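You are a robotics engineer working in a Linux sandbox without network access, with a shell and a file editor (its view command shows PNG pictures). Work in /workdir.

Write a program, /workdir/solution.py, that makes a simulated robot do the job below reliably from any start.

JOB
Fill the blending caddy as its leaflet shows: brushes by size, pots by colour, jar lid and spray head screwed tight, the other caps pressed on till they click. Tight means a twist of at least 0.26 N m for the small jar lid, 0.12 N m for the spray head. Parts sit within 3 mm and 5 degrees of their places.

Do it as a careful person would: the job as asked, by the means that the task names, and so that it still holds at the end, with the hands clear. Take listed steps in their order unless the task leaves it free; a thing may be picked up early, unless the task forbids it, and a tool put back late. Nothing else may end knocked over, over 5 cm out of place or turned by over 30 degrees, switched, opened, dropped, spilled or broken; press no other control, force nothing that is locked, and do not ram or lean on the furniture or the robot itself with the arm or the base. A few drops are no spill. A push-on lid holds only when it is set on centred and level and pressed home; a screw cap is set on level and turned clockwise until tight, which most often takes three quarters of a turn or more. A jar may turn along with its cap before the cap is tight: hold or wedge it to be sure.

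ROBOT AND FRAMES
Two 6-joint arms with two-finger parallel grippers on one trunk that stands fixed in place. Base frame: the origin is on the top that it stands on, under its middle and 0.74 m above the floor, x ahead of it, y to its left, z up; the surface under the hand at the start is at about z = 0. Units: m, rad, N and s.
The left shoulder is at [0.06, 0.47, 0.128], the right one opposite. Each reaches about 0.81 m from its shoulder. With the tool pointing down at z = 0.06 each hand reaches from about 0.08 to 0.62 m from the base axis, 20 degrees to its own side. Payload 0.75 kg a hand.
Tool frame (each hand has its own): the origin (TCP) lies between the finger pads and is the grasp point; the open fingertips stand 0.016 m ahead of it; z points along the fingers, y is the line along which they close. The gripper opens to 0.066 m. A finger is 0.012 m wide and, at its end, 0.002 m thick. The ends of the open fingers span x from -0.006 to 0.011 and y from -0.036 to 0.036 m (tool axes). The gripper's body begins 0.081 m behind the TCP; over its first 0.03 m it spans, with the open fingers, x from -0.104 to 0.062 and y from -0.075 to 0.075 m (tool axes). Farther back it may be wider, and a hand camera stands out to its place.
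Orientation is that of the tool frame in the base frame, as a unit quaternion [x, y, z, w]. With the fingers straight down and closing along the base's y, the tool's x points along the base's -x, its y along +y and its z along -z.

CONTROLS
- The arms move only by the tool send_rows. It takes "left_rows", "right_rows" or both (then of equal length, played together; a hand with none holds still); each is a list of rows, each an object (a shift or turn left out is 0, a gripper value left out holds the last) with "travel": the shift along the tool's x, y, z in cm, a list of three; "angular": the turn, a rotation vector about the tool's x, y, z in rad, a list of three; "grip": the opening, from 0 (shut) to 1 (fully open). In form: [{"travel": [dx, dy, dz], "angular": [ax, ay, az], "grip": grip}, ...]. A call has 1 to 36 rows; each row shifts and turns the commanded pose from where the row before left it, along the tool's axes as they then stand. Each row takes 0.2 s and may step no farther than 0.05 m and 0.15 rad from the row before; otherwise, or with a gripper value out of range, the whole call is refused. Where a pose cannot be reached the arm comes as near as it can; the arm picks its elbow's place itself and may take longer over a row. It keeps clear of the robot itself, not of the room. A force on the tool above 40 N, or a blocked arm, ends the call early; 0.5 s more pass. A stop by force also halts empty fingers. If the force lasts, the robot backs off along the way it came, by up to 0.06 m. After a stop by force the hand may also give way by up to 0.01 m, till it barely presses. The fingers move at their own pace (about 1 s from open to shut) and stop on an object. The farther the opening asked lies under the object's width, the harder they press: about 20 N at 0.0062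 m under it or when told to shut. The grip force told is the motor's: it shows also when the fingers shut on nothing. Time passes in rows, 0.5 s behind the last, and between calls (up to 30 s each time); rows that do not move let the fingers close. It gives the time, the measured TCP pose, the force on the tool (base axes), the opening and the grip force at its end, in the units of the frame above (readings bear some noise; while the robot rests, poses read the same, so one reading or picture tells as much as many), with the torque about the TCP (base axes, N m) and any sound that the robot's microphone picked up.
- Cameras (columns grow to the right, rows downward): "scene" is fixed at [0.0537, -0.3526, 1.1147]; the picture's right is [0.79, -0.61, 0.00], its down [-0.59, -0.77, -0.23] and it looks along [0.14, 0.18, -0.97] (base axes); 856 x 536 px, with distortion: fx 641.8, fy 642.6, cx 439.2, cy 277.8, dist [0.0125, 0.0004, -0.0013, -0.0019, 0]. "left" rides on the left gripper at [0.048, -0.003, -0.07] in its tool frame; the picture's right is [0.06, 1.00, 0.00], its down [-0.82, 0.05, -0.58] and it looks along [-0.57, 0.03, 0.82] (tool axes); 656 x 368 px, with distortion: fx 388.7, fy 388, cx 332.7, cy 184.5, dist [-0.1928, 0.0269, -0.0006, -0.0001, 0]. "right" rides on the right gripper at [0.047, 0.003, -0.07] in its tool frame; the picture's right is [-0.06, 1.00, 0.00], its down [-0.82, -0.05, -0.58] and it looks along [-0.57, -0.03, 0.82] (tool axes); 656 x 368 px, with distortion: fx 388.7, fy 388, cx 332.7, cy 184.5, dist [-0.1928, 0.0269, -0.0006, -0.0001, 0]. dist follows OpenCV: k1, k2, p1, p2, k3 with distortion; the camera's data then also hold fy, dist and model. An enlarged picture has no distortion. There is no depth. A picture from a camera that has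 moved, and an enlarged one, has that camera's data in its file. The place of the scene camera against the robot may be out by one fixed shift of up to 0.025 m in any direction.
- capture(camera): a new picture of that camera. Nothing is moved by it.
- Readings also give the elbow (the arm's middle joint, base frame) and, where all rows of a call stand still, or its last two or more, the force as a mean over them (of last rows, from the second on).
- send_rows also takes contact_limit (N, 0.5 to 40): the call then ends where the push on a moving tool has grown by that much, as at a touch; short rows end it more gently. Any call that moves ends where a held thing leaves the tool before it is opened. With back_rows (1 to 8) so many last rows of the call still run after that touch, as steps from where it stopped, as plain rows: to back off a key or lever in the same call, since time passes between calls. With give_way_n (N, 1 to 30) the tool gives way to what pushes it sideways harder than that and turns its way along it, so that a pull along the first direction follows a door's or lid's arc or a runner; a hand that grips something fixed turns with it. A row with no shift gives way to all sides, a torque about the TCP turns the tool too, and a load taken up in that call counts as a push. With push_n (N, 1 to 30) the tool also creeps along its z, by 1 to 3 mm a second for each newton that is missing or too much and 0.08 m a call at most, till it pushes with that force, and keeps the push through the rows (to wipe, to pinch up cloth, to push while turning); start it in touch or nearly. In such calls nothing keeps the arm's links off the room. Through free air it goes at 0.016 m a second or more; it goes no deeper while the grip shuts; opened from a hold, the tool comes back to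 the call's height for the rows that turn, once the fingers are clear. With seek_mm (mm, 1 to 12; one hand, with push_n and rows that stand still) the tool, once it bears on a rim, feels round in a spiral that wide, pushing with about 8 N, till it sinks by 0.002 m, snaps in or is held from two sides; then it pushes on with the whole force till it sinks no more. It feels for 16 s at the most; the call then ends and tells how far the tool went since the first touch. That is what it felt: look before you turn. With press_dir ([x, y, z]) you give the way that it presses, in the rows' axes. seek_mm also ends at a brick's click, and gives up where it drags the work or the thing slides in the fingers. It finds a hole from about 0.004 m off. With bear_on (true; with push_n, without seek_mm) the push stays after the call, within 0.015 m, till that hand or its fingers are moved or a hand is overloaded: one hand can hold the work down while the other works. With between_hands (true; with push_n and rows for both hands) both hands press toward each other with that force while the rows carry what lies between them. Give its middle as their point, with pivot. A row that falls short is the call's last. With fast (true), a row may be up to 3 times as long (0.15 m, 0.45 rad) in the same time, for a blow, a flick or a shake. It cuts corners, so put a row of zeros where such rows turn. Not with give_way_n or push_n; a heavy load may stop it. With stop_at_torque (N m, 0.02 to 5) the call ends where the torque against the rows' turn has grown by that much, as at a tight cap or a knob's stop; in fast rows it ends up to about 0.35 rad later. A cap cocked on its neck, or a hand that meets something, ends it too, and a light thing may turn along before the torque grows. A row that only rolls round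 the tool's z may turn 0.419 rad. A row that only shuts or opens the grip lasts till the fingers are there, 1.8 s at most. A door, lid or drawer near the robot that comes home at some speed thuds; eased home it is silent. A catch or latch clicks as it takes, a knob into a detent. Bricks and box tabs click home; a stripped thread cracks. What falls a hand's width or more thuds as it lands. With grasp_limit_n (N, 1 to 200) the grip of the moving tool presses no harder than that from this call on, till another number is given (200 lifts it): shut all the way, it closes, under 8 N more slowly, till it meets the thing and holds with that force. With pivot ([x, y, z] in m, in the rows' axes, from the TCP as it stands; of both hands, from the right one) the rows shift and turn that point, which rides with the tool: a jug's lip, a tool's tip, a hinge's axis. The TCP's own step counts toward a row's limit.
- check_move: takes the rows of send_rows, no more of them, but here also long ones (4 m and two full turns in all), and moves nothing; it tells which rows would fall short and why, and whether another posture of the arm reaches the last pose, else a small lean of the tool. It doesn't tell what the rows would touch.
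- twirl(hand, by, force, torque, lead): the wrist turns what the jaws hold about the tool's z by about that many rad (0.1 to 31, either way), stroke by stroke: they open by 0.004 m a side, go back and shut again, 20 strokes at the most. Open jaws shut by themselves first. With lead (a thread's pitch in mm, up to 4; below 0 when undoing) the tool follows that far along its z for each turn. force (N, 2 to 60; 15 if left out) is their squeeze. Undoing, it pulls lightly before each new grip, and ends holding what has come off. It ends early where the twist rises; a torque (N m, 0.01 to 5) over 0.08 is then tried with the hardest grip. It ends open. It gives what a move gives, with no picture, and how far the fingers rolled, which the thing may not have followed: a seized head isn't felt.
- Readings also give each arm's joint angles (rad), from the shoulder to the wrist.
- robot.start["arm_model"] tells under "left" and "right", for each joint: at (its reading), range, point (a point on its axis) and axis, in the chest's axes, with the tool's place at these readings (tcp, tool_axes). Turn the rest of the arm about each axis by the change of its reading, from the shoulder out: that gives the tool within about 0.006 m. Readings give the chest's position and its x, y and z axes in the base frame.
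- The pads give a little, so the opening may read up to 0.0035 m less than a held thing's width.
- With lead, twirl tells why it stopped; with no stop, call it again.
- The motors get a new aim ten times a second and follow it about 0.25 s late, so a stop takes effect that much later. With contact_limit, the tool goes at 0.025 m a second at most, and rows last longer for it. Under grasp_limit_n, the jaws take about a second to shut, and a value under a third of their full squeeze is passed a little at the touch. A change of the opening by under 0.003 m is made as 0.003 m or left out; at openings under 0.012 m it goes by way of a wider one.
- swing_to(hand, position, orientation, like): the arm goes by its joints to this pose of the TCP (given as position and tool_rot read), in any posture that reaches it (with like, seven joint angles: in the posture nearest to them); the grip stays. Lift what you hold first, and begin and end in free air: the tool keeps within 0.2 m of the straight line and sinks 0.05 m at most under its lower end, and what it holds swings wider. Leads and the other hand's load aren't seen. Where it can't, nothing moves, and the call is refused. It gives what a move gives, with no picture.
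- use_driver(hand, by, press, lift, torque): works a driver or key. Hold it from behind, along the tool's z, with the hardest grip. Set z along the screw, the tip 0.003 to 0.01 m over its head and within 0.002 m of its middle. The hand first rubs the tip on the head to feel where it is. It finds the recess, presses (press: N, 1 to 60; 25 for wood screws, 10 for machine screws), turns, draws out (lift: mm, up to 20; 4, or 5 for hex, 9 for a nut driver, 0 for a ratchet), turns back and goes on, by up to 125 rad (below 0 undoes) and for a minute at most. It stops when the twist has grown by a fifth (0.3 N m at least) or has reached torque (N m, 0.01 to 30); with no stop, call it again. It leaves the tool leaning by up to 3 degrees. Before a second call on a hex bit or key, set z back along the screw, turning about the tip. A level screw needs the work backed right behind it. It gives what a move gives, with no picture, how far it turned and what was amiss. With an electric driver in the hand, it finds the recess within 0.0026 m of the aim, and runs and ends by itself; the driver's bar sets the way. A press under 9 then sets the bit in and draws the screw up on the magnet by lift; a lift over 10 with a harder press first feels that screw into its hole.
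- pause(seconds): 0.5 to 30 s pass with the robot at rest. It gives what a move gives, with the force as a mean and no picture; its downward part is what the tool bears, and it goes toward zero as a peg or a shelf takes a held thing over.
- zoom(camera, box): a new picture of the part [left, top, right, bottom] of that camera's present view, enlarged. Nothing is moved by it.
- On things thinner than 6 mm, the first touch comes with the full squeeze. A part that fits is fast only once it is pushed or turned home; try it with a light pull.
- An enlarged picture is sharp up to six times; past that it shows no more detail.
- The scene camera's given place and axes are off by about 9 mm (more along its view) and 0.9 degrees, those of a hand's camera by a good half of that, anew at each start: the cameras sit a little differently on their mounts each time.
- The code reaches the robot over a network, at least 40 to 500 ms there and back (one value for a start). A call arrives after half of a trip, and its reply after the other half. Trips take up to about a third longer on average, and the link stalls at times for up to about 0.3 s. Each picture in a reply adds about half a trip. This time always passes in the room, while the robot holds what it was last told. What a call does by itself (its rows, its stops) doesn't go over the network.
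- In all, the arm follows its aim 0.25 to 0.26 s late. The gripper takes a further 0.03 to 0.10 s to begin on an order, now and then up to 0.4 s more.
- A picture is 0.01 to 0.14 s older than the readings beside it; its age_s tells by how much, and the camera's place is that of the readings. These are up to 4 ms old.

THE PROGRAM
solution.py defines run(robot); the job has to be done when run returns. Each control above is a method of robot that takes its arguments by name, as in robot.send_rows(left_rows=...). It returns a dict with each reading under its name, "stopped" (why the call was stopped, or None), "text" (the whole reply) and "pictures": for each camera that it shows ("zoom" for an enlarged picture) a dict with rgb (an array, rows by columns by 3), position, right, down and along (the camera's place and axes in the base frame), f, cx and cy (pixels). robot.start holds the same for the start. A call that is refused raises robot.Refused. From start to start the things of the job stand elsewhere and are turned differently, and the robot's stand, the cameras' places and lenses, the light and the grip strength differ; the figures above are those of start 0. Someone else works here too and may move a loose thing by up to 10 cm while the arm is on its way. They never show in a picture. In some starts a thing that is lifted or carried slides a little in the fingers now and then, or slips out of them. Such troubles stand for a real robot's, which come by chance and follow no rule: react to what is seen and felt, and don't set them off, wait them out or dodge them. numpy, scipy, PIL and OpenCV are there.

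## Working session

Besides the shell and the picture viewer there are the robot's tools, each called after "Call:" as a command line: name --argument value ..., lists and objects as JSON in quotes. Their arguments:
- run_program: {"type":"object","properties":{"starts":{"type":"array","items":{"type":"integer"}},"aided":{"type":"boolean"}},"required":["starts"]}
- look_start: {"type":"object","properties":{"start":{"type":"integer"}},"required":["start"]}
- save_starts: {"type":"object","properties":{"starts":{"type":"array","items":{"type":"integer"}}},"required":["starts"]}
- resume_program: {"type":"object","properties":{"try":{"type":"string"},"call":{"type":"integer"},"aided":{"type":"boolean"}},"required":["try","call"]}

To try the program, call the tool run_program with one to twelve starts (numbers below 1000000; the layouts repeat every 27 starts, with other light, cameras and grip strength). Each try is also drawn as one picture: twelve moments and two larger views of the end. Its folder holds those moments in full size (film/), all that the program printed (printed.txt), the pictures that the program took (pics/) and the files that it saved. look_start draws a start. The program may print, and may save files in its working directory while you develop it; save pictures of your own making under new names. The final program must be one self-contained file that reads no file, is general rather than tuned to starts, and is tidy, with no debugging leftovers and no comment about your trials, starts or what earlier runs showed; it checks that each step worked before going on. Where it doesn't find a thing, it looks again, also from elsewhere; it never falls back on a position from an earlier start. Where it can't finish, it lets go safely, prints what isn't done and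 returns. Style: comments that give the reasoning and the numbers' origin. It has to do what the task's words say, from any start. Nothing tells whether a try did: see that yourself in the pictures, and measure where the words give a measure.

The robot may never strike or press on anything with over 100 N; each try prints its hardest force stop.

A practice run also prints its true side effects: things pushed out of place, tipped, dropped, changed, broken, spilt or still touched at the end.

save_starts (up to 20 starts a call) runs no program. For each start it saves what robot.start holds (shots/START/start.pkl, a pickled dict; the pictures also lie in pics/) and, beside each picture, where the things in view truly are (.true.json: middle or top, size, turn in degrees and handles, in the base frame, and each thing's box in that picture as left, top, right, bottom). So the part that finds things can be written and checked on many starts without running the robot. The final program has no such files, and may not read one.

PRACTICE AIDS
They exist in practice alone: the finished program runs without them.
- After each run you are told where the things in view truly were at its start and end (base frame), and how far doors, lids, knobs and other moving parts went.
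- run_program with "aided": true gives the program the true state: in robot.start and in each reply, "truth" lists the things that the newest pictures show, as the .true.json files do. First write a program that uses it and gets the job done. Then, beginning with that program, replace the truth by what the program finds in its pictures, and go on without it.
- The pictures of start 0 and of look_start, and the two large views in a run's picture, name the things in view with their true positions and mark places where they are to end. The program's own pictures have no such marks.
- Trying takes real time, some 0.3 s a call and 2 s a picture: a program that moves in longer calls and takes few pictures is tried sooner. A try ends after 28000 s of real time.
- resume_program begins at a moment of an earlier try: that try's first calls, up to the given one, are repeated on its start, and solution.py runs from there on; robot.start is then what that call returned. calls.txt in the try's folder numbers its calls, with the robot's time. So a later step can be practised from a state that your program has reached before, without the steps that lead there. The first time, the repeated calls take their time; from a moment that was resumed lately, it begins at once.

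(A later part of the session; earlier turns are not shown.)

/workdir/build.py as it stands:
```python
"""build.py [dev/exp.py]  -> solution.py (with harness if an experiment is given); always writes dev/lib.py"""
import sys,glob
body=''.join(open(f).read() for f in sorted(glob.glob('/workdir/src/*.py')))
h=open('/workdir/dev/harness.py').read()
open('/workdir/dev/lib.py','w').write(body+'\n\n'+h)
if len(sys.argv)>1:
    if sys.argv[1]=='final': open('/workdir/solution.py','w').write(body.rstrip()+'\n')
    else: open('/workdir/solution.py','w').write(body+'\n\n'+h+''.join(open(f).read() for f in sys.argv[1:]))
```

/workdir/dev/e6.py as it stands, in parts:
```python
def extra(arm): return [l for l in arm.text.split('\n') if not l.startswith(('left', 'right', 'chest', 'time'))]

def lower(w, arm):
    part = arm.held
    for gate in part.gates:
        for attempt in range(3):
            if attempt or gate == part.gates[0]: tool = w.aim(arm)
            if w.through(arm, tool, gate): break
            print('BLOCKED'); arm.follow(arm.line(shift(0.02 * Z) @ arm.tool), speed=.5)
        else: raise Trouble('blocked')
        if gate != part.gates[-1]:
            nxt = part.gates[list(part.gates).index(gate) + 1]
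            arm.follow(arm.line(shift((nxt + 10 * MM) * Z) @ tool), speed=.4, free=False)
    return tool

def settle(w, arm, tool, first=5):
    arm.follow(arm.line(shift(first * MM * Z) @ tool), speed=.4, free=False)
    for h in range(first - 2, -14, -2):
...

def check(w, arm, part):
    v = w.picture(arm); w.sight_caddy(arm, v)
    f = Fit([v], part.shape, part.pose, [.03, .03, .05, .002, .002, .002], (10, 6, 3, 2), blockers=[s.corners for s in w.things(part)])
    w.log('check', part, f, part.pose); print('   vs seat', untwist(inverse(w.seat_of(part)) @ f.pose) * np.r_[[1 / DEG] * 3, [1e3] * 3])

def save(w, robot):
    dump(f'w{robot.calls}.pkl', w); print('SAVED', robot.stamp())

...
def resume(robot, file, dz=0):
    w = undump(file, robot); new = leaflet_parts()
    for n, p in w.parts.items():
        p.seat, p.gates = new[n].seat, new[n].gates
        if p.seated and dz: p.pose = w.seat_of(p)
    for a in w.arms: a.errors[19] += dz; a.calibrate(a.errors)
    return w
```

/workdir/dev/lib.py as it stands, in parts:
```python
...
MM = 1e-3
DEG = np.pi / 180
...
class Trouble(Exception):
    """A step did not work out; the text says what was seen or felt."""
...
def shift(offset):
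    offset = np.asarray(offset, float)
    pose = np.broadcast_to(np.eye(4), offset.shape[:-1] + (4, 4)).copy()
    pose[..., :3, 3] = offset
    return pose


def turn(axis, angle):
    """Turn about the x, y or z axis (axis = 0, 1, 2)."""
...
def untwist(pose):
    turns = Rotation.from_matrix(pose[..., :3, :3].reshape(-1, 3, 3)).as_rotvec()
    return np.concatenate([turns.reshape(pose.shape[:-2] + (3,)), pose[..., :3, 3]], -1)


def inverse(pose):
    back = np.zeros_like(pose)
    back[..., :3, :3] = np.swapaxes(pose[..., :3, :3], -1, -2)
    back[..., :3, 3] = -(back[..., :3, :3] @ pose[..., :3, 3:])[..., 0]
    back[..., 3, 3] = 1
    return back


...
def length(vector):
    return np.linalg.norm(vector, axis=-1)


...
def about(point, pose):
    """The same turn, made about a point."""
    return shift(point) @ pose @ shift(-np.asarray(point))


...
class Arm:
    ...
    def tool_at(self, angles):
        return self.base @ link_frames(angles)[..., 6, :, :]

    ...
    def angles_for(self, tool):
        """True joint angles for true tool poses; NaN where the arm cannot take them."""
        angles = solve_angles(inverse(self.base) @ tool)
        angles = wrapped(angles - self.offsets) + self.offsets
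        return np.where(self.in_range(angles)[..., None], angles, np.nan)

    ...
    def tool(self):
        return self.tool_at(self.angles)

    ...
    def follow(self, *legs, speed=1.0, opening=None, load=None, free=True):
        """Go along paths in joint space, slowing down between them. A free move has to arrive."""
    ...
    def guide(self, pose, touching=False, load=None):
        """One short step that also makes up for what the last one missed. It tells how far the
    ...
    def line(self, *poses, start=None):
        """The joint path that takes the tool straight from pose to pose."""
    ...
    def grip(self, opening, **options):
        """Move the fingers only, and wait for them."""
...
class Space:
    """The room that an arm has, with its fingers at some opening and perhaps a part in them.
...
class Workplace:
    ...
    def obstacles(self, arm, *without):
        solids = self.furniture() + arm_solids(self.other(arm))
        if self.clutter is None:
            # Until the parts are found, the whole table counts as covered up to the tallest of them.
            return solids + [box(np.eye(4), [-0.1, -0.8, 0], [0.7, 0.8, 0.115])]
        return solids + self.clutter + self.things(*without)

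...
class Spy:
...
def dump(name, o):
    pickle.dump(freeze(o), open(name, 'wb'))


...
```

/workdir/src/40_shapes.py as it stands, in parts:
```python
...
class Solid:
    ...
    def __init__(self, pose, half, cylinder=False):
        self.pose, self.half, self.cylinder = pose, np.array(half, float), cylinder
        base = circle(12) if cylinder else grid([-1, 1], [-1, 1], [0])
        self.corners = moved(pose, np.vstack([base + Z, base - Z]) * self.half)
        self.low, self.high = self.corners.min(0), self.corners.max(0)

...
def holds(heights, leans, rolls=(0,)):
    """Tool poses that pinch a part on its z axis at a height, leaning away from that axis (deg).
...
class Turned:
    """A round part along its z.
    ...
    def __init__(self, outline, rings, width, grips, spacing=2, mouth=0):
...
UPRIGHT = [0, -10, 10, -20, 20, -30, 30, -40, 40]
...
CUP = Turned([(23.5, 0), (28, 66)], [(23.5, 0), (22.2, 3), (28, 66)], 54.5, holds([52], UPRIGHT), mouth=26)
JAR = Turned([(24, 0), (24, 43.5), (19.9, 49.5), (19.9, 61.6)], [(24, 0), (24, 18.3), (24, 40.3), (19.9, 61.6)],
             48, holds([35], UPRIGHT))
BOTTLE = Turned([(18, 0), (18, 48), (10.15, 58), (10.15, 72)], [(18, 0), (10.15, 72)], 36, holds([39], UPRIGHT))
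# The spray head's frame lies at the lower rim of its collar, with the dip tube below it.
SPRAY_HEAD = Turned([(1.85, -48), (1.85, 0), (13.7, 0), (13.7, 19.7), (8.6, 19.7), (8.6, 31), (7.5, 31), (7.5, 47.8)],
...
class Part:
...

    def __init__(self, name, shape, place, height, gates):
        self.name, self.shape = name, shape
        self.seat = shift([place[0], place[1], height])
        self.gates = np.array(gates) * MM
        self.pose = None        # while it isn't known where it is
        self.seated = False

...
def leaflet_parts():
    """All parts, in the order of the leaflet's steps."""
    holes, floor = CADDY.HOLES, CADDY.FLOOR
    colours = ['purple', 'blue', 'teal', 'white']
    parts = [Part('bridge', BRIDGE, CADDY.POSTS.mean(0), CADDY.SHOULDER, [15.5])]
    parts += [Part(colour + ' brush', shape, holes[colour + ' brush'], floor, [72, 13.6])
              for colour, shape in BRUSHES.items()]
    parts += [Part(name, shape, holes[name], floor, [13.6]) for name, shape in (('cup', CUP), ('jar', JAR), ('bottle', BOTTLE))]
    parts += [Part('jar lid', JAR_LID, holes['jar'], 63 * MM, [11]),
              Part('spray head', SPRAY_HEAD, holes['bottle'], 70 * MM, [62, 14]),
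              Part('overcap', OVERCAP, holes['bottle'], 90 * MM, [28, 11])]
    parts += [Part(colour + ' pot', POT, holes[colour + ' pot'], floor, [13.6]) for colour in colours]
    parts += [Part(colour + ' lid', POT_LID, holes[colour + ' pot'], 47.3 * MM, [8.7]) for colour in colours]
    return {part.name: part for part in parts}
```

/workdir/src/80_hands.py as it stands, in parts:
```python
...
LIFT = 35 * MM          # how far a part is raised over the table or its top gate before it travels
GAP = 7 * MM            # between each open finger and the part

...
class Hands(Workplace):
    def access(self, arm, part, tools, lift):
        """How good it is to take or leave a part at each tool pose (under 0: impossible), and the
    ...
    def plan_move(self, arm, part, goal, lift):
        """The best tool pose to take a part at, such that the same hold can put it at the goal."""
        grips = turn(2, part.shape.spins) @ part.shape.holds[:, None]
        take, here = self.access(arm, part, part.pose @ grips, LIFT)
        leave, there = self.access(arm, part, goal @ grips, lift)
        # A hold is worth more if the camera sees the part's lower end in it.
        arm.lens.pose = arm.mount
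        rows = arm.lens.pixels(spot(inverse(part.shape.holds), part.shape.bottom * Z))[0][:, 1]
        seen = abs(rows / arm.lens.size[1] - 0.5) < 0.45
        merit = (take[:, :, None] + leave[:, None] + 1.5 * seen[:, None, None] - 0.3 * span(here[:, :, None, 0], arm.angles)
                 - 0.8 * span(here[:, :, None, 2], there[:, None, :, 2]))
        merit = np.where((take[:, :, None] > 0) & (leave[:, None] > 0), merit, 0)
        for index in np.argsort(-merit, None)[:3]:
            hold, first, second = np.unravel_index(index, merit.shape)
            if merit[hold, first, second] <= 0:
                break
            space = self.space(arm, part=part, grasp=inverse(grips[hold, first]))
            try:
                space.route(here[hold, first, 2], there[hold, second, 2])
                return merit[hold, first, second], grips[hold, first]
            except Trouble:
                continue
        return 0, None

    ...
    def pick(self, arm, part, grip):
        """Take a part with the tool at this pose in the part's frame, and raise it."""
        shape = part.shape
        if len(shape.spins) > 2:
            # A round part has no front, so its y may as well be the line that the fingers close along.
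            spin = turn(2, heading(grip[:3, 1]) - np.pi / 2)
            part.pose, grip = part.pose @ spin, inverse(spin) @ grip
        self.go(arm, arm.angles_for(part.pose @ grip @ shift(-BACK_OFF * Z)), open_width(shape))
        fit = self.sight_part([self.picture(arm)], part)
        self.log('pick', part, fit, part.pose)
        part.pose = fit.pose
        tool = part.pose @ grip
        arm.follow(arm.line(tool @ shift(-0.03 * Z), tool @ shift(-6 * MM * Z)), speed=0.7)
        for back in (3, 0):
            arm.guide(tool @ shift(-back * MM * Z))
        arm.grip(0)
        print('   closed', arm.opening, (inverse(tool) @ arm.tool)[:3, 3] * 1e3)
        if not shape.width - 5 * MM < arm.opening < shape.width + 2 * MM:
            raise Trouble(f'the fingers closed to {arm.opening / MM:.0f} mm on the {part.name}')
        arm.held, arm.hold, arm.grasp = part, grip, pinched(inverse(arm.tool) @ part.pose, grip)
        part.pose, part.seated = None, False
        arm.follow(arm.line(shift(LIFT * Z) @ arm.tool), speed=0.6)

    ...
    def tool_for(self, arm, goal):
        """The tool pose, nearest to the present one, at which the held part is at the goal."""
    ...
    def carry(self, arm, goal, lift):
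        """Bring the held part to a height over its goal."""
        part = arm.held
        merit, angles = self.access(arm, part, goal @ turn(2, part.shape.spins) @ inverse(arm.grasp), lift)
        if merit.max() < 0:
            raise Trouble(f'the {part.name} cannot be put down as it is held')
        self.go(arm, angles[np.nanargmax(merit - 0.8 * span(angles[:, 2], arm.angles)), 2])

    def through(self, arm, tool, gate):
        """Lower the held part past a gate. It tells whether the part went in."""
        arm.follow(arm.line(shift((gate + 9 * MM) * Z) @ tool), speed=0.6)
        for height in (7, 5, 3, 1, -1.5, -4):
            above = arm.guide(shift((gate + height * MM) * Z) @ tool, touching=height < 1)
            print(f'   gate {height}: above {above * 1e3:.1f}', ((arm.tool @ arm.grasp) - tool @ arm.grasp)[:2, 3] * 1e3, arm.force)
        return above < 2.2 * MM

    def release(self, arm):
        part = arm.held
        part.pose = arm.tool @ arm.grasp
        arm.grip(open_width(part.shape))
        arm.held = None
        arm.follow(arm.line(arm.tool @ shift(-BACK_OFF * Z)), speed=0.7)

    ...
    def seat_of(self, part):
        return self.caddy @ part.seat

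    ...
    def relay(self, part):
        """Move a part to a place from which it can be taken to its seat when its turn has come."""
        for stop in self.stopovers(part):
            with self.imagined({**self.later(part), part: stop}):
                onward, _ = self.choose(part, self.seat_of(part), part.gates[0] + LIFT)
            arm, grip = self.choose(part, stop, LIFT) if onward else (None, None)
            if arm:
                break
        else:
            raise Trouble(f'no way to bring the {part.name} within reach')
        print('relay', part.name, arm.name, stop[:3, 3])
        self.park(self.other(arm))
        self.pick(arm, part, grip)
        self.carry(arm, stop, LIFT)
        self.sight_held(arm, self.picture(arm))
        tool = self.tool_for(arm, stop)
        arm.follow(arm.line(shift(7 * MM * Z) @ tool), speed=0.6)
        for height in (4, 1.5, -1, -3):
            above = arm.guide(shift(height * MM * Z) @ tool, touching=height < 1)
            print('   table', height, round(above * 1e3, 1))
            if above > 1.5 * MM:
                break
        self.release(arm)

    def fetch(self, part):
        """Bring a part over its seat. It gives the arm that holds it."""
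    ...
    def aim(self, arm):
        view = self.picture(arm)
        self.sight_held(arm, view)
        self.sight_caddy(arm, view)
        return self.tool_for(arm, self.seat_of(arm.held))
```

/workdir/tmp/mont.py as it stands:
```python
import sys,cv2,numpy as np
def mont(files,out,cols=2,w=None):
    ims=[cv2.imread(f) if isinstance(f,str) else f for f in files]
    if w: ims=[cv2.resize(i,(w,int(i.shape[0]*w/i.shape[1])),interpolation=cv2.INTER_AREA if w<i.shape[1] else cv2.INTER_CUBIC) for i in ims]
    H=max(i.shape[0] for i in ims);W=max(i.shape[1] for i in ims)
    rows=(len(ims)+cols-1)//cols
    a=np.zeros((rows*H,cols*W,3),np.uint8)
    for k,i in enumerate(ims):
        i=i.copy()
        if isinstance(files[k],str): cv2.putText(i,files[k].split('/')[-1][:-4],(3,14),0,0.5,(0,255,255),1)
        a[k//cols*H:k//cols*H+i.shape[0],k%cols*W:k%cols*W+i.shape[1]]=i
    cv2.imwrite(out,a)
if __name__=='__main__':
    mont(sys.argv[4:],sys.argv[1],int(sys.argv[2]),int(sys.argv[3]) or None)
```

View /workdir/tmp/a.png

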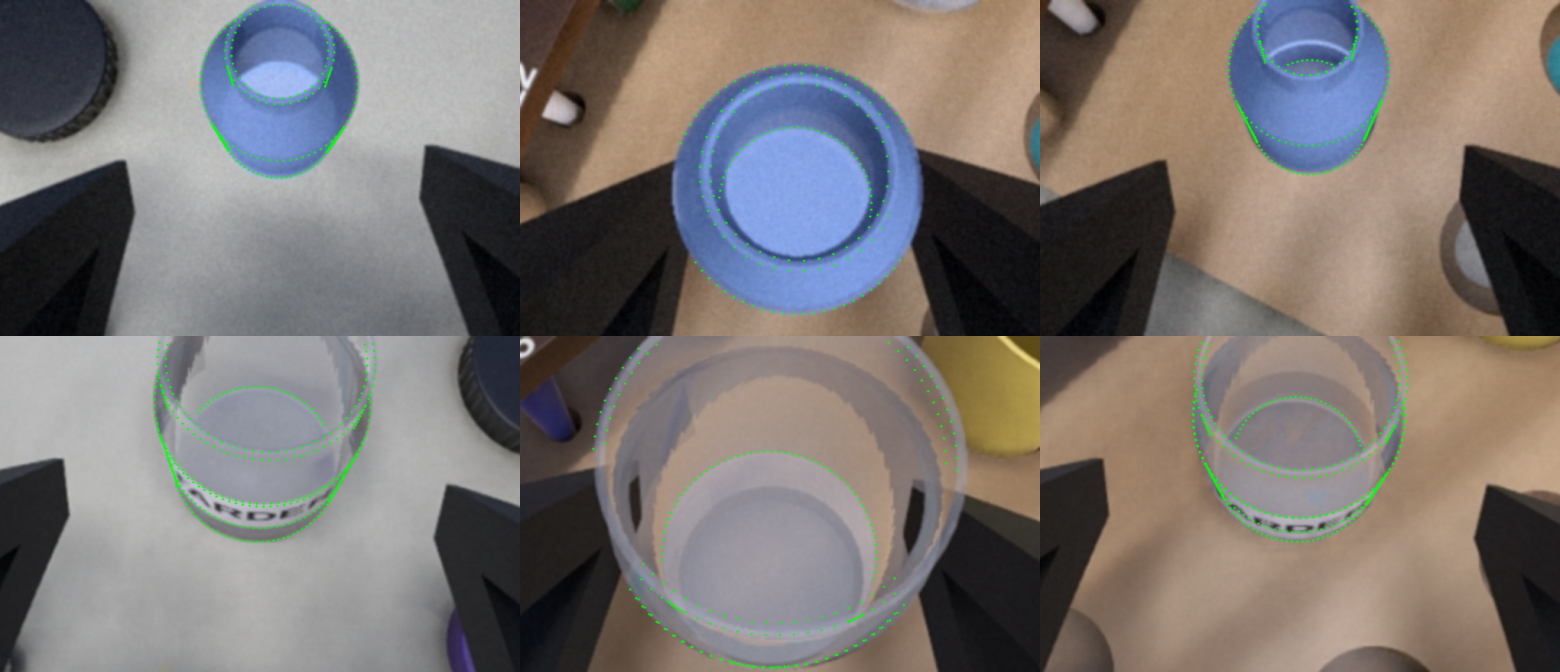

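```bash
cd /workdir && python3 - <<'EOF'
s=open('src/40_shapes.py').read()
a=s.index('JAR = Turned'); b=s.index("# The spray head's frame")
s=s[:a]+'''JAR = Turned([(24, 0), (24, 43), (20.4, 49.5), (20.4, 62)], [(24, 0), (22.4, 2), (24, 18.3), (24, 40.3), (20.4, 62)],
             48, holds([35], UPRIGHT), mouth=18.5)
BOTTLE = Turned([(18, 0), (18, 48.3), (10.1, 58), (10.1, 73.7)], [(18, 0), (16.9, 2), (18, 48.3), (10.1, 73.7), (8.9, 73.7)],
                36, holds([39], UPRIGHT), mouth=8.6)
'''+s[b:]
open('src/40_shapes.py','w').write(s)
s=open('src/80_hands.py').read()
a=s.index('    def through('); b=s.index('    def release(')
s=s[:a]+'''    def descend(self, arm, tool, touch, passed=-np.inf):
        """Lower the held part in short steps, till it has passed a height over its goal or rests
        on something, which it may from the height touch on. It tells how high it has stayed."""
        arm.follow(arm.line(shift((touch + 8 * MM) * Z) @ tool), speed=0.5, free=False)
        for height in touch + np.arange(6, -24, -2) * MM:
            lag = arm.guide(shift(height * Z) @ tool, touching=height < touch)
            print(f'   at {height * 1e3:.1f}: lag {lag * 1e3:.1f}', ((arm.tool - tool) @ arm.grasp)[:2, 3] * 1e3, arm.force)
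            if height + lag < passed:
                break
            if height < touch and lag > RESTING:
                arm.guide(shift((height + lag) * Z) @ tool, touching=True)
                break
        return height + lag

'''+s[b:]
s=s.replace("GAP = 7 * MM ","RESTING = 4.5 * MM      # a hand that lags this far behind its command presses with some 5 N\nGAP = 7 * MM ")
s=s.replace('''        arm.follow(arm.line(tool @ shift(-0.03 * Z), tool @ shift(-6 * MM * Z)), speed=0.7)
        for back in (3, 0):
            arm.guide(tool @ shift(-back * MM * Z))
''','''        arm.follow(arm.line(tool @ shift(-0.03 * Z), tool @ shift(-9 * MM * Z)), speed=0.7)
        for back in (6, 3, 0, 0, 0):
            arm.guide(tool @ shift(-back * MM * Z))
            if not back and length((arm.tool - tool)[:3, 3]) < 1.3 * MM:
                break
''')
s=s.replace('''        merit, angles = self.access(arm, part, goal @ turn(2, part.shape.spins) @ inverse(arm.grasp), lift)
        if merit.max() < 0:
''','''        for hold in (inverse(arm.grasp), arm.hold):
            merit, angles = self.access(arm, part, goal @ turn(2, part.shape.spins) @ hold, lift)
            if merit.max() > 0:
                break
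        else:
''')
a=s.index("        tool = self.tool_for(arm, stop)\n"); b=s.index("        self.release(arm)\n\n    def fetch")
s=s[:a]+"        self.descend(arm, self.tool_for(arm, stop), 2 * MM)\n"+s[b:]
open('src/80_hands.py','w').write(s)
s=open('dev/e6.py').read()
a=s.index('def lower'); b=s.index('def check')
s=s[:a]+'''def lower(w, arm):
    part = arm.held
    for gate in part.gates:
        for attempt in range(3):
            if attempt or gate == part.gates[0]: tool = w.aim(arm)
            if w.descend(arm, tool, gate + MM, gate - 3 * MM) < gate - 3 * MM: break
            print('BLOCKED'); arm.follow(arm.line(shift(0.02 * Z) @ arm.tool), speed=.5)
        else: raise Trouble('blocked')
    return tool

def settle(w, arm, tool, touch=3 * MM):
    h = w.descend(arm, tool, touch)
    print('   rests at', round(h * 1e3, 1), round((arm.tool @ arm.grasp)[2, 3] * 1e3, 1), extra(arm))

'''+s[b:]
s+='''
def arc(w, arm, tool, centre, without):
    turns = np.arange(-120, 121, 5) * DEG
    angles = arm.angles_for(about(centre, turn(2, turns)) @ tool)
    room = Space(arm, w.obstacles(arm, *without), arm.held.shape.width + 10 * MM).room(angles)
    ok = room > 4 * MM
    lo = hi = 24
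    while lo > 0 and ok[lo - 1] and abs(angles[lo - 1] - angles[lo]).max() < .3: lo -= 1
    while hi < 48 and ok[hi + 1] and abs(angles[hi + 1] - angles[hi]).max() < .3: hi += 1
    return turns[lo], turns[hi]

def screw_test(w, robot, arm, vessel, press, strokes, limit):
    part = arm.held; centre = (arm.tool @ arm.grasp)[:3, 3]; base = arm.tool
    lo, hi = arc(w, arm, base, centre, (part, vessel)); print('arc', lo / DEG, hi / DEG)
    at = 0; load = np.array([0, 0, -press, 0, 0, 0.]); total = 0
    def poses(a, b):
        return shift((arm.tool[2, 3] - base[2, 3]) * Z) @ about(centre, turn(2, np.linspace(a, b, 4)[1:])) @ base
    for stroke in range(strokes):
        while at > lo + 1e-3:
            to = max(at - 15 * DEG, lo); total += at - to
            arm.follow(arm.line(*poses(at, to)), speed=.6, load=load, free=False); at = to
            T = arm.tool; lag = untwist(T @ inverse(arm.tool_at(arm.goal)))[:3] / DEG
            q6 = arm.moment @ T[:3, 2]
            print(f'   {total / DEG:.0f}: z {(T @ arm.grasp)[2, 3] * 1e3:.1f} xy {((T @ arm.grasp)[:2, 3] - centre[:2]) * 1e3} F {arm.force} M {arm.moment} q6 {q6:.2f} lag {lag.round(1)} open {arm.opening}', extra(arm))
            if abs(q6) > limit: return
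        arm.follow(arm.line(*poses(at, at + .01)), free=False)
        arm.grip(part.shape.width + 9 * MM)
        arm.follow(arm.line(*[p for a in np.linspace(at, hi, 9)[1:] for p in poses(a, a)[:1]])); at = hi
        arm.guide(poses(at, at)[0]); arm.grip(0); save(w, robot)
'''
open('dev/e6.py','w').write(s)
EOF
cat > dev/e7.py <<'EOF'
def run(robot):
    robot = Spy(robot, 418); w = resume(robot, '/workdir/runs/027_start0/w418.pkl'); P = w.parts
    try:
        for n in ('jar', 'bottle', 'cup'): P[n].pose = w.seat_of(P[n])
        part = P['jar lid']; arm = w.fetch(part); tool = w.aim(arm); settle(w, arm, tool, 12 * MM); save(w, robot)
        screw_test(w, robot, arm, P['jar'], 10, 7, .6)
    except Exception: traceback.print_exc()
    save(w, robot); dump('fits.pkl', FITS)
EOF
python3 build.py dev/e6.py dev/e7.py
```

```text
(no output)
```

Call:
resume_program --try "027_start0" --call 418

```text
start 0: the program ran to its end; ended at 1008 s after 108 calls; force stops 0; side effects: none; picture: runs/028_start0/film.png
truly, at the start (base frame, m): blending caddy middle [0.295, -0.17, 0.045], turned -90.0 degrees; white paint pot middle [0.265, 0.032, 0.022], turned -83.0 degrees; teal paint pot middle [0.208, 0.104, 0.022], turned -146.0 degrees; blue paint pot middle [0.17, 0.043, 0.022], turned -89.0 degrees; purple paint pot middle [0.282, 0.102, 0.022], turned -91.0 degrees; small mist bottle middle [0.459, 0.052, 0.037], turned -173.0 degrees; small retarder jar middle [0.407, 0.203, 0.031], turned -96.0 degrees; rinse cup middle [0.477, -0.259, 0.033], turned -83.0 degrees; brush bridge middle [0.345, -0.355, 0.005], turned 0.0 degrees; white blending brush middle [0.343, -0.514, 0.018], turned 88.0 degrees; green blending brush middle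 [0.348, -0.411, 0.019], turned 88.0 degrees; blue blending brush middle [0.341, -0.621, 0.02], turned 88.0 degrees; red blending brush middle [0.351, -0.465, 0.021], turned 88.0 degrees; black blending brush middle [0.349, -0.569, 0.021], turned 88.0 degrees; white pot lid middle [0.309, 0.18, 0.006], turned -82.0 degrees; teal pot lid middle [0.357, 0.02, 0.006], turned -90.0 degrees
truly, at the end (base frame, m): blending caddy middle [0.295, -0.17, 0.045], turned -90.0 degrees; white paint pot middle [0.265, 0.032, 0.022], turned -83.0 degrees; teal paint pot middle [0.208, 0.104, 0.022], turned -146.0 degrees; blue paint pot middle [0.17, 0.043, 0.022], turned -89.0 degrees; purple paint pot middle [0.282, 0.102, 0.022], turned -91.0 degrees; small mist bottle middle [0.298, -0.08, 0.049], turned 112.0 degrees; small retarder jar middle [0.298, -0.17, 0.043], turned 135.0 degrees; rinse cup middle [0.298, -0.259, 0.045], turned -23.0 degrees; brush bridge middle [0.37, -0.169, 0.079], turned -90.0 degrees; white blending brush middle [0.371, -0.074, 0.116], turned 90.0 degrees; green blending brush middle [0.369, -0.112, 0.117], turned 90.0 degrees; blue blending brush middle [0.369, -0.157, 0.119], turned 90.0 degrees; red blending brush middle [0.37, -0.206, 0.122], turned 91.0 degrees; black blending brush middle [0.366, -0.259, 0.124], turned 90.0 degrees; white pot lid middle [0.309, 0.18, 0.006], turned -82.0 degrees; teal pot lid middle [0.357, 0.02, 0.006], turned -90.0 degrees
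 70.9 xy [ 0.2334 -0.9354] F [-3.1 -6.   5.1] M [0.21 0.06 0.11] q6 -0.07 lag [-0.1  0.4  0.4] open 0.0475 []
   120: z 71.1 xy [-0.1638 -0.6232] F [-2.7 -7.4  4.9] M [0.22 0.1  0.12] q6 -0.08 lag [-0.2  0.1  0.3] open 0.0475 []
   135: z 70.9 xy [-0.2535 -0.3261] F [-2.7 -7.9  4. ] M [ 0.05 -0.09  0.17] q6 -0.15 lag [-0.2  0.1  0.9] open 0.0475 []
SAVED [c490 p4 sim 936 real 113 wait 109]
   150: z 72.5 xy [-0.4098 -1.3965] F [-1.9 -5.7  4.3] M [ 0.06 -0.01  0.1 ] q6 -0.09 lag [-0.4  0.1  0.6] open 0.0471 []
   165: z 72.6 xy [-0.5427 -0.967 ] F [-2.7 -6.9  4.1] M [ 0.08 -0.02  0.13] q6 -0.11 lag [-0.3  0.2  0.7] open 0.0471 []
   180: z 72.4 xy [-0.1823 -0.9352] F [-2.4 -7.   3.5] M [0.08 0.05 0.1 ] q6 -0.09 lag [-0.4  0.1  0.8] open 0.0471 []
   195: z 72.3 xy [-0.3337 -0.1607] F [-4.  -4.6  4.3] M [0.06 0.06 0.13] q6 -0.12 lag [-0.2 -0.   0.6] open 0.0471 []
SAVED [c499 p4 sim 953 real 134 wait 130]
   210: z 73.7 xy [-1.3245 -1.0313] F [-3.9 -6.6  6.5] M [0.04 0.07 0.07] q6 -0.06 lag [-0.   0.4  0.5] open 0.0469 []
   225: z 73.4 xy [-0.739  -0.2997] F [-2.7 -5.4  5.5] M [0.14 0.01 0.12] q6 -0.09 lag [0.  0.2 0.4] open 0.0469 []
   240: z 73.6 xy [-1.0919 -0.1717] F [-1.9 -5.   4.7] M [0.06 0.07 0.1 ] q6 -0.09 lag [-0.2  0.1  0.5] open 0.0469 []
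   255: z 73.6 xy [-1.1125 -0.3501] F [-2.9 -6.   4.8] M [0.15 0.02 0.1 ] q6 -0.07 lag [-0.  0.  1.] open 0.0469 []
SAVED [c508 p4 sim 971 real 159 wait 155]
   270: z 75.4 xy [-0.3617 -1.733 ] F [-2.1 -6.7  4.6] M [0.1  0.04 0.08] q6 -0.06 lag [-0.1  0.2  0.7] open 0.0 []
   285: z 75.2 xy [-0.1089 -2.4738] F [-3.7 -6.   4.1] M [0.09 0.01 0.05] q6 -0.03 lag [-0.5  0.2  0.3] open 0.0 []
   300: z 75.3 xy [-0.2153 -2.6369] F [-2.3 -6.4  5.8] M [ 0.04 -0.06  0.06] q6 -0.05 lag [-0.4  0.1  0.6] open 0.0 []
   315: z 75.5 xy [-0.4728 -2.3811] F [-1.9 -5.   6.4] M [-0.17  0.04  0.1 ] q6 -0.13 lag [-0.3  0.3  0.5] open 0.0 []
SAVED [c517 p4 sim 989 real 178 wait 174]
   330: z 75.7 xy [-1.1149 -3.0656] F [-1.  -4.7  2.7] M [-0.11  0.13  0.02] q6 -0.03 lag [-0.5  0.5  0.3] open 0.0 []
   345: z 75.4 xy [-1.0534 -3.1873] F [-4.8 -7.7  5.2] M [0.11 0.   0.1 ] q6 -0.08 lag [-0.4  0.4  0.5] open 0.0 []
   360: z 75.4 xy [-1.007  -3.8353] F [-3.8 -8.3  5.7] M [ 0.11 -0.04  0.06] q6 -0.04 lag [-0.4  0.   0.4] open 0.0 []
   375: z 75.8 xy [-0.9274 -3.3405] F [-1.7 -4.4  6.2] M [-0.12  0.1   0.08] q6 -0.11 lag [-0.5  0.4  0.6] open 0.0 []
SAVED [c526 p4 sim 1008 real 195 wait 190]
SAVED [c526 p4 sim 1008 real 195 wait 190]
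```

```bash
cd /workdir && head -48 runs/028_start0/printed.txt | cut -c1-170 && python3 tmp/mont.py tmp/a.png 2 700 runs/028_start0/log003* runs/028_start0/log004*
```

```text
relay jar lid left [ 0.12 -0.04  0.  ]
  [0] pick jar lid: 83/86 moved [ 0.8 -1.   1.5] turned [-0. -0.  0.]
   closed 0.0473 [-1.2373 -0.0223 -1.1206]
  [1] held jar lid : 85/93 moved [ 0.7 -0.7 -1.1] turned [-0.7 -0.4 -0.1]
   at 8.0: lag -1.3 [-1.0404 -1.2888] [  0.6 -10.6  -0.5]
   at 6.0: lag -0.4 [0.0668 0.1043] [  1.6 -12.1   0.9]
   at 4.0: lag -1.4 [0.0578 0.2392] [ 1.  -7.1  0.8]
   at 2.0: lag 0.0 [-0.1288  0.7706] [-2.1 13.8 -0.5]
   at 0.0: lag 1.6 [ 0.2357 -1.6617] [-1.4 -2.   1.9]
   at -2.0: lag 3.1 [ 0.0444 -0.9999] [-1.5  7.6  2.6]
   at -4.0: lag 5.0 [ 0.0464 -0.9705] [-0.7  1.2  7.5]
fetch jar lid right lean -10.0
  [2] pick jar lid: 66/66 moved [-0.1 -2.1  0.9] turned [-0. -0. -0.]
   closed 0.0475 [ 0.6575  0.7262 -0.0567]
  [3] held jar lid : 76/83 moved [-0.3 -0.4 -1. ] turned [-0.   1.6 -0. ]
  [4] caddy : 63/68 moved [ 0.5 -0.1 -0.1] turned [-0.  -0.  -0.1]
   at 18.0: lag 1.0 [-0.6043  0.8954] [1.6 0.4 4. ]
   at 16.0: lag 0.2 [ 1.3287 -0.195 ] [ 0.3 -0.2  4. ]
   at 14.0: lag 0.6 [-0.8407  0.6838] [0.5 0.4 3.7]
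   at 12.0: lag -1.1 [-0.3948 -0.6675] [-1.  -0.3  2.2]
   at 10.0: lag -0.6 [-0.2518  1.1115] [ 3.6  6.9 -0.8]
   at 8.0: lag -0.6 [-0.3319  0.1327] [1.  3.  1.8]
   at 6.0: lag 0.4 [-0.0389  0.1143] [-1.6 -2.3  1. ]
   at 4.0: lag 1.2 [0.4996 0.3133] [1.  2.  7.6]
   at 2.0: lag 2.9 [1.0832 0.1813] [ 1.   2.8 10.9]
   at 0.0: lag 4.9 [1.1208 0.1395] [-0.5 -1.7 11.4]
   rests at 4.9 68.5 []
SAVED [c466 p4 sim 889 real 65 wait 62]
arc -14.999999999999998 45.0
   15: z 68.2 xy [-0.0286 -0.5059] F [-3.5 -6.4  4.9] M [ 0.21 -0.04  0.08] q6 -0.04 lag [-0.3 -0.   0.1] open 0.0475 []
SAVED [c472 p4 sim 900 real 74 wait 71]
   30: z 70.1 xy [ 0.4374 -0.4938] F [-1.7 -5.2  2.5] M [ 0.28 -0.13  0.13] q6 -0.08 lag [-0.4 -0.   0.2] open 0.0471 []
   45: z 70.0 xy [ 0.4328 -0.7601] F [-1.2 -5.1  3.4] M [ 0.24 -0.08  0.12] q6 -0.07 lag [-0.3  0.1  0.3] open 0.0471 []
   60: z 69.7 xy [ 0.009  -0.8051] F [-3.3 -6.7  4.8] M [0.15 0.07 0.09] q6 -0.06 lag [-0.3 -0.1  0.4] open 0.0471 []
   75: z 70.0 xy [-0.4807 -0.4687] F [-2.2 -7.1  1.6] M [ 0.09 -0.21  0.18] q6 -0.14 lag [-0.4  0.2  1. ] open 0.0471 []
SAVED [c481 p4 sim 918 real 94 wait 91]
   90: z 71.2 xy [ 0.1063 -0.8055] F [-2.6 -5.5  3.9] M [ 0.28 -0.04  0.1 ] q6 -0.05 lag [-0.1  0.4  0.3] open 0.0475 []
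   105: z 70.9 xy [ 0.2334 -0.9354] F [-3.1 -6.   5.1] M [0.21 0.06 0.11] q6 -0.07 lag [-0.1  0.4  0.4] open 0.0475 []
   120: z 71.1 xy [-0.1638 -0.6232] F [-2.7 -7.4  4.9] M [0.22 0.1  0.12] q6 -0.08 lag [-0.2  0.1  0.3] open 0.0475 []
   135: z 70.9 xy [-0.2535 -0.3261] F [-2.7 -7.9  4. ] M [ 0.05 -0.09  0.17] q6 -0.15 lag [-0.2  0.1  0.9] open 0.0475 []
SAVED [c490 p4 sim 936 real 113 wait 109]
   150: z 72.5 xy [-0.4098 -1.3965] F [-1.9 -5.7  4.3] M [ 0.06 -0.01  0.1 ] q6 -0.09 lag [-0.4  0.1  0.6] open 0.0471 []
   165: z 72.6 xy [-0.5427 -0.967 ] F [-2.7 -6.9  4.1] M [ 0.08 -0.02  0.13] q6 -0.11 lag [-0.3  0.2  0.7] open 0.0471 []
   180: z 72.4 xy [-0.1823 -0.9352] F [-2.4 -7.   3.5] M [0.08 0.05 0.1 ] q6 -0.09 lag [-0.4  0.1  0.8] open 0.0471 []
   195: z 72.3 xy [-0.3337 -0.1607] F [-4.  -4.6  4.3] M [0.06 0.06 0.13] q6 -0.12 lag [-0.2 -0.   0.6] open 0.0471 []
SAVED [c499 p4 sim 953 real 134 wait 130]
   210: z 73.7 xy [-1.3245 -1.0313] F [-3.9 -6.6  6.5] M [0.04 0.07 0.07] q6 -0.06 lag [-0.   0.4  0.5] open 0.0469 []
   225: z 73.4 xy [-0.739  -0.2997] F [-2.7 -5.4  5.5] M [0.14 0.01 0.12] q6 -0.09 lag [0.  0.2 0.4] open 0.0469 []
```

View /workdir/runs/028_start0/film.png

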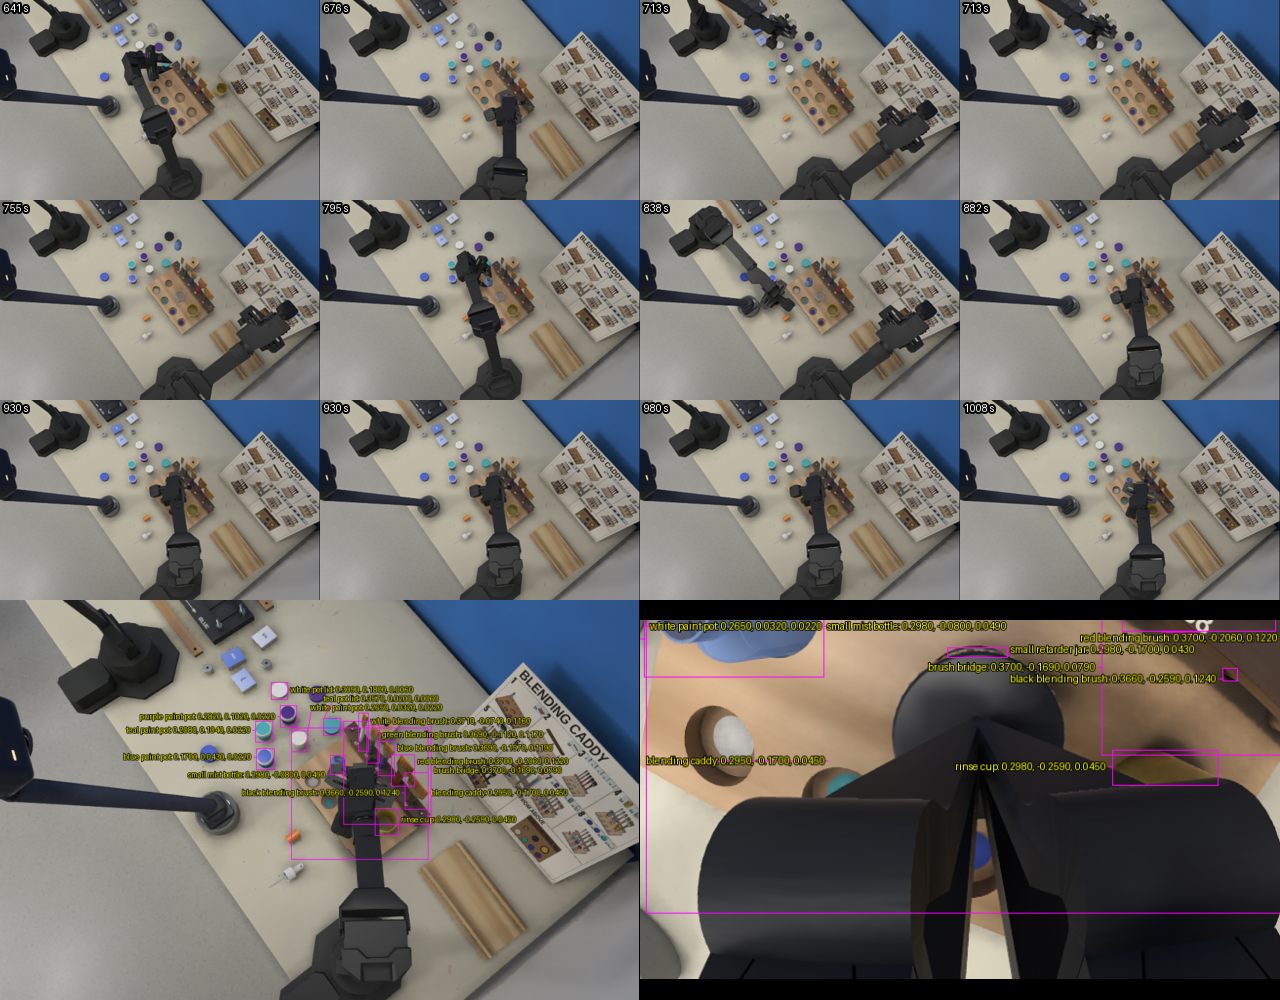

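```bash
cd /workdir && python3 - <<'EOF'
s=open('src/80_hands.py').read()
s=s.replace('''        leave, there = self.access(arm, part, goal @ grips, lift)
''','''        leave, there = self.access(arm, part, goal @ grips, lift)
        if part.tight and lift > LIFT:
            # A screw cap needs room to be turned both ways from there.
            stroke = sum(np.cumprod([np.roll(leave > 0, way * step, 1) for step in (1, 2, 3, 4)], 0).sum(0) for way in (-1, 1))
            leave = np.where((leave > 0) & (stroke > 1), leave + 0.4 * stroke, -9)
''')
open('src/80_hands.py','w').write(s)
s=open('src/40_shapes.py').read()
s=s.replace("def __init__(self, name, shape, place, height, gates):\n        self.name, self.shape = name, shape\n","def __init__(self, name, shape, place, height, gates, tight=0):\n        self.name, self.shape, self.tight = name, shape, tight\n")
s=s.replace("63 * MM, [11]),","63 * MM, [11], 0.26),").replace("70 * MM, [62, 14])","70 * MM, [62, 14], 0.12)")
open('src/40_shapes.py','w').write(s)
s=open('dev/e6.py').read()
s=s.replace("p.seat, p.gates = new[n].seat, new[n].gates","p.seat, p.gates, p.tight = new[n].seat, new[n].gates, new[n].tight")
a=s.index('def screw_test')
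s=s[:a]+'''def truth(robot, arm, *keys):
    r = robot.capture(camera=arm.name); t = r.get('truth', []); t = t['things'] if isinstance(t, dict) else t
    return [{k: v for k, v in x.items() if k not in ('box', 'size')} for x in t if any(k in x['name'] for k in keys)]

def screw_test(w, robot, arm, vessel, press, strokes, limit, keys, step=20, wedge=0):
    part = arm.held; centre = (arm.tool @ arm.grasp)[:3, 3]; base = arm.tool
    lo, hi = arc(w, arm, base, centre, (part, vessel)); print('arc', lo / DEG, hi / DEG)
    at = 0; load = np.r_[wedge * w.caddy[:2, 0], -press, 0, 0, 0.]; total = 0; dz = 0
    def poses(a, b, n=4):
        return shift(dz * Z) @ about(centre, turn(2, np.linspace(a, b, n)[1:])) @ base
    print(truth(robot, arm, *keys))
    for stroke in range(strokes):
        while at > lo + 1e-3:
            to = max(at - step * DEG, lo); total += at - to
            arm.follow(arm.line(*poses(at, to)), speed=.6, load=load, free=False); at = to
            T = arm.tool; lag = untwist(T @ inverse(arm.tool_at(arm.goal)))[:3] / DEG
            q6 = arm.moment @ T[:3, 2]; dz = T[2, 3] - base[2, 3]
            print(f'   {total / DEG:.0f}: z {(T @ arm.grasp)[2, 3] * 1e3:.1f} xy {(((T @ arm.grasp)[:2, 3] - centre[:2]) * 1e3).round(1)} F {arm.force} M {arm.moment} q6 {q6:.2f} lag {lag.round(1)} open {arm.opening}', extra(arm))
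            if abs(q6) > limit: print(truth(robot, arm, *keys)); return
        arm.follow(arm.line(*poses(at, at + .01)), free=False)
        arm.grip(part.shape.width + 10 * MM); print([(x['name'][-7:], x['centre'], x['yaw'], x['tilt']) for x in truth(robot, arm, *keys)])
        arm.follow(arm.line(*poses(at, hi - 2 * DEG, 12))); at = hi
        arm.guide(poses(at, at)[0]); arm.guide(poses(at, at)[0]); arm.grip(0); save(w, robot)
'''
open('dev/e6.py','w').write(s)
EOF
cat > dev/e7.py <<'EOF'
def run(robot):
    robot = Spy(robot, 418); w = resume(robot, '/workdir/runs/027_start0/w418.pkl'); P = w.parts
    try:
        for n in ('jar', 'bottle', 'cup'): P[n].pose = w.seat_of(P[n])
        part = P['jar lid']; arm = w.fetch(part); tool = w.aim(arm); settle(w, arm, tool, 10 * MM); save(w, robot)
        screw_test(w, robot, arm, P['jar'], 12, 6, .6, ['jar'])
    except Exception: traceback.print_exc()
    save(w, robot); dump('fits.pkl', FITS)
EOF
python3 build.py dev/e6.py dev/e7.py
```

```text
(no output)
```

Call:
resume_program --try "027_start0" --call 418 --aided true

```text
start 0: the program ran to its end; ended at 1060 s after 123 calls; force stops 0; side effects: kit jar lid is still touched; picture: runs/029_start0/film.png
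truly, at the start (base frame, m): blending caddy middle [0.295, -0.17, 0.045], turned -90.0 degrees; white paint pot middle [0.265, 0.032, 0.022], turned -83.0 degrees; teal paint pot middle [0.208, 0.104, 0.022], turned -146.0 degrees; blue paint pot middle [0.17, 0.043, 0.022], turned -89.0 degrees; purple paint pot middle [0.282, 0.102, 0.022], turned -91.0 degrees; small mist bottle middle [0.459, 0.052, 0.037], turned -173.0 degrees; small retarder jar middle [0.407, 0.203, 0.031], turned -96.0 degrees; rinse cup middle [0.477, -0.259, 0.033], turned -83.0 degrees; brush bridge middle [0.345, -0.355, 0.005], turned 0.0 degrees; white blending brush middle [0.343, -0.514, 0.018], turned 88.0 degrees; green blending brush middle [0.348, -0.411, 0.019], turned 88.0 degrees; blue blending brush middle [0.341, -0.621, 0.02], turned 88.0 degrees; red blending brush middle [0.351, -0.465, 0.021], turned 88.0 degrees; black blending brush middle [0.349, -0.569, 0.021], turned 88.0 degrees; white pot lid middle [0.309, 0.18, 0.006], turned -82.0 degrees; teal pot lid middle [0.357, 0.02, 0.006], turned -90.0 degrees
truly, at the end (base frame, m): blending caddy middle [0.295, -0.17, 0.045], turned -90.0 degrees; white paint pot middle [0.265, 0.032, 0.022], turned -83.0 degrees; teal paint pot middle [0.208, 0.104, 0.022], turned -146.0 degrees; blue paint pot middle [0.17, 0.043, 0.022], turned -89.0 degrees; purple paint pot middle [0.282, 0.102, 0.022], turned -91.0 degrees; small mist bottle middle [0.298, -0.081, 0.049], turned 112.0 degrees; small retarder jar middle [0.297, -0.17, 0.043], turned -128.0 degrees; rinse cup middle [0.298, -0.26, 0.045], turned -23.0 degrees; brush bridge middle [0.369, -0.17, 0.079], turned -90.0 degrees; white blending brush middle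 [0.368, -0.076, 0.116], turned 90.0 degrees; green blending brush middle [0.369, -0.112, 0.117], turned 90.0 degrees; blue blending brush middle [0.369, -0.157, 0.119], turned 89.0 degrees; red blending brush middle [0.37, -0.206, 0.122], turned 91.0 degrees; black blending brush middle [0.366, -0.259, 0.124], turned 90.0 degrees; white pot lid middle [0.309, 0.18, 0.006], turned -82.0 degrees; teal pot lid middle [0.357, 0.02, 0.006], turned -90.0 degrees
 0.2] open 0.0475 []
   375: z 65.6 xy [1.  0.4] F [-0.8 -3.9  7.7] M [ 0.02 -0.02  0.04] q6 -0.02 lag [-0.  -0.1 -0. ] open 0.0475 []
   395: z 65.5 xy [1.2 0.4] F [-1.3 -6.1  5.9] M [ 0.15 -0.12  0.22] q6 -0.09 lag [-0.2  0.1  0.4] open 0.0475 []
   415: z 65.3 xy [1.3 0.5] F [-2.6 -6.4  7.1] M [ 0.03 -0.07  0.24] q6 -0.17 lag [ 0.1 -0.1  0.6] open 0.0475 []
   435: z 65.5 xy [1.5 0.6] F [-4.  -7.8  7.1] M [ 0.01 -0.16  0.2 ] q6 -0.10 lag [0.  0.3 0.3] open 0.0475 []
   440: z 65.4 xy [1.4 0.6] F [-3.1 -6.7  5.8] M [ 0.06 -0.09  0.21] q6 -0.12 lag [-0.1  0.   0.5] open 0.0475 []
[('der jar', [0.297, -0.17, 0.043], 120.0, 0)]
SAVED [c513 p9 sim 997 real 163 wait 159]
   460: z 63.6 xy [ 1.2 -1.8] F [-1.8 -5.2  5.5] M [0.14 0.03 0.09] q6 -0.01 lag [-0.2  0.3  0.2] open 0.0473 []
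   480: z 63.5 xy [1.1 0.1] F [-2.4 -5.9  8.8] M [0.16 0.15 0.15] q6 -0.03 lag [-0.2  0.1  0.3] open 0.0473 []
   500: z 63.5 xy [0.5 0.9] F [-2.2 -6.6  8.2] M [ 0.07 -0.06  0.26] q6 -0.19 lag [ 0.  -0.1  0.4] open 0.0473 []
   520: z 63.5 xy [0.7 0.6] F [-2.1 -7.   8.4] M [ 0.03 -0.21  0.21] q6 -0.13 lag [0.1 0.1 0.8] open 0.0473 []
   540: z 63.6 xy [0.9 0.7] F [-2.4 -5.7  5.8] M [ 0.11 -0.09  0.18] q6 -0.08 lag [-0.1  0.1  0.7] open 0.0473 []
   560: z 63.4 xy [1.6 0.9] F [-2.8 -7.6  6.1] M [ 0.06 -0.13  0.26] q6 -0.15 lag [ 0.1 -0.2  0.3] open 0.0473 []
   565: z 63.4 xy [1.8 1. ] F [-3.2 -7.9  6.2] M [-0.01 -0.14  0.18] q6 -0.09 lag [ 0.2 -0.   0.4] open 0.0473 []
[('der jar', [0.297, -0.171, 0.043], -4.0, 0)]
SAVED [c527 p10 sim 1028 real 193 wait 189]
   585: z 63.8 xy [ 2.  -0.3] F [-0.8 -5.   8.8] M [0.12 0.04 0.11] q6 -0.03 lag [ 0.2 -0.  -0.1] open 0.0473 []
   605: z 63.8 xy [ 1.7 -0.1] F [-0.7 -5.1  6.2] M [ 0.24 -0.06  0.15] q6 -0.02 lag [-0.   0.2  0.1] open 0.0473 []
   625: z 63.8 xy [1.6 0. ] F [-0.9 -5.7  6.9] M [ 0.11 -0.08  0.24] q6 -0.15 lag [ 0.  -0.2  0.5] open 0.0473 []
   645: z 63.8 xy [1.6 0.4] F [-0.3 -6.1  6.5] M [ 0.16 -0.17  0.25] q6 -0.11 lag [-0.   0.   0.3] open 0.0473 []
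   665: z 63.6 xy [ 1.8 -0.2] F [-1.7 -7.2  6.5] M [ 0.07 -0.12  0.22] q6 -0.12 lag [-0.  -0.1  0.4] open 0.0473 []
   685: z 63.7 xy [ 1.6 -0. ] F [-3.5 -8.   6.8] M [ 0.01 -0.08  0.16] q6 -0.10 lag [ 0.  -0.1  0.6] open 0.0473 []
   690: z 63.6 xy [ 1.6 -0. ] F [-3.9 -7.7  6.4] M [ 0.09 -0.09  0.23] q6 -0.13 lag [-0.1  0.   0.4] open 0.0473 []
[('der jar', [0.297, -0.17, 0.043], -128.0, 0)]
SAVED [c541 p11 sim 1059 real 221 wait 217]
SAVED [c541 p11 sim 1059 real 221 wait 217]
```

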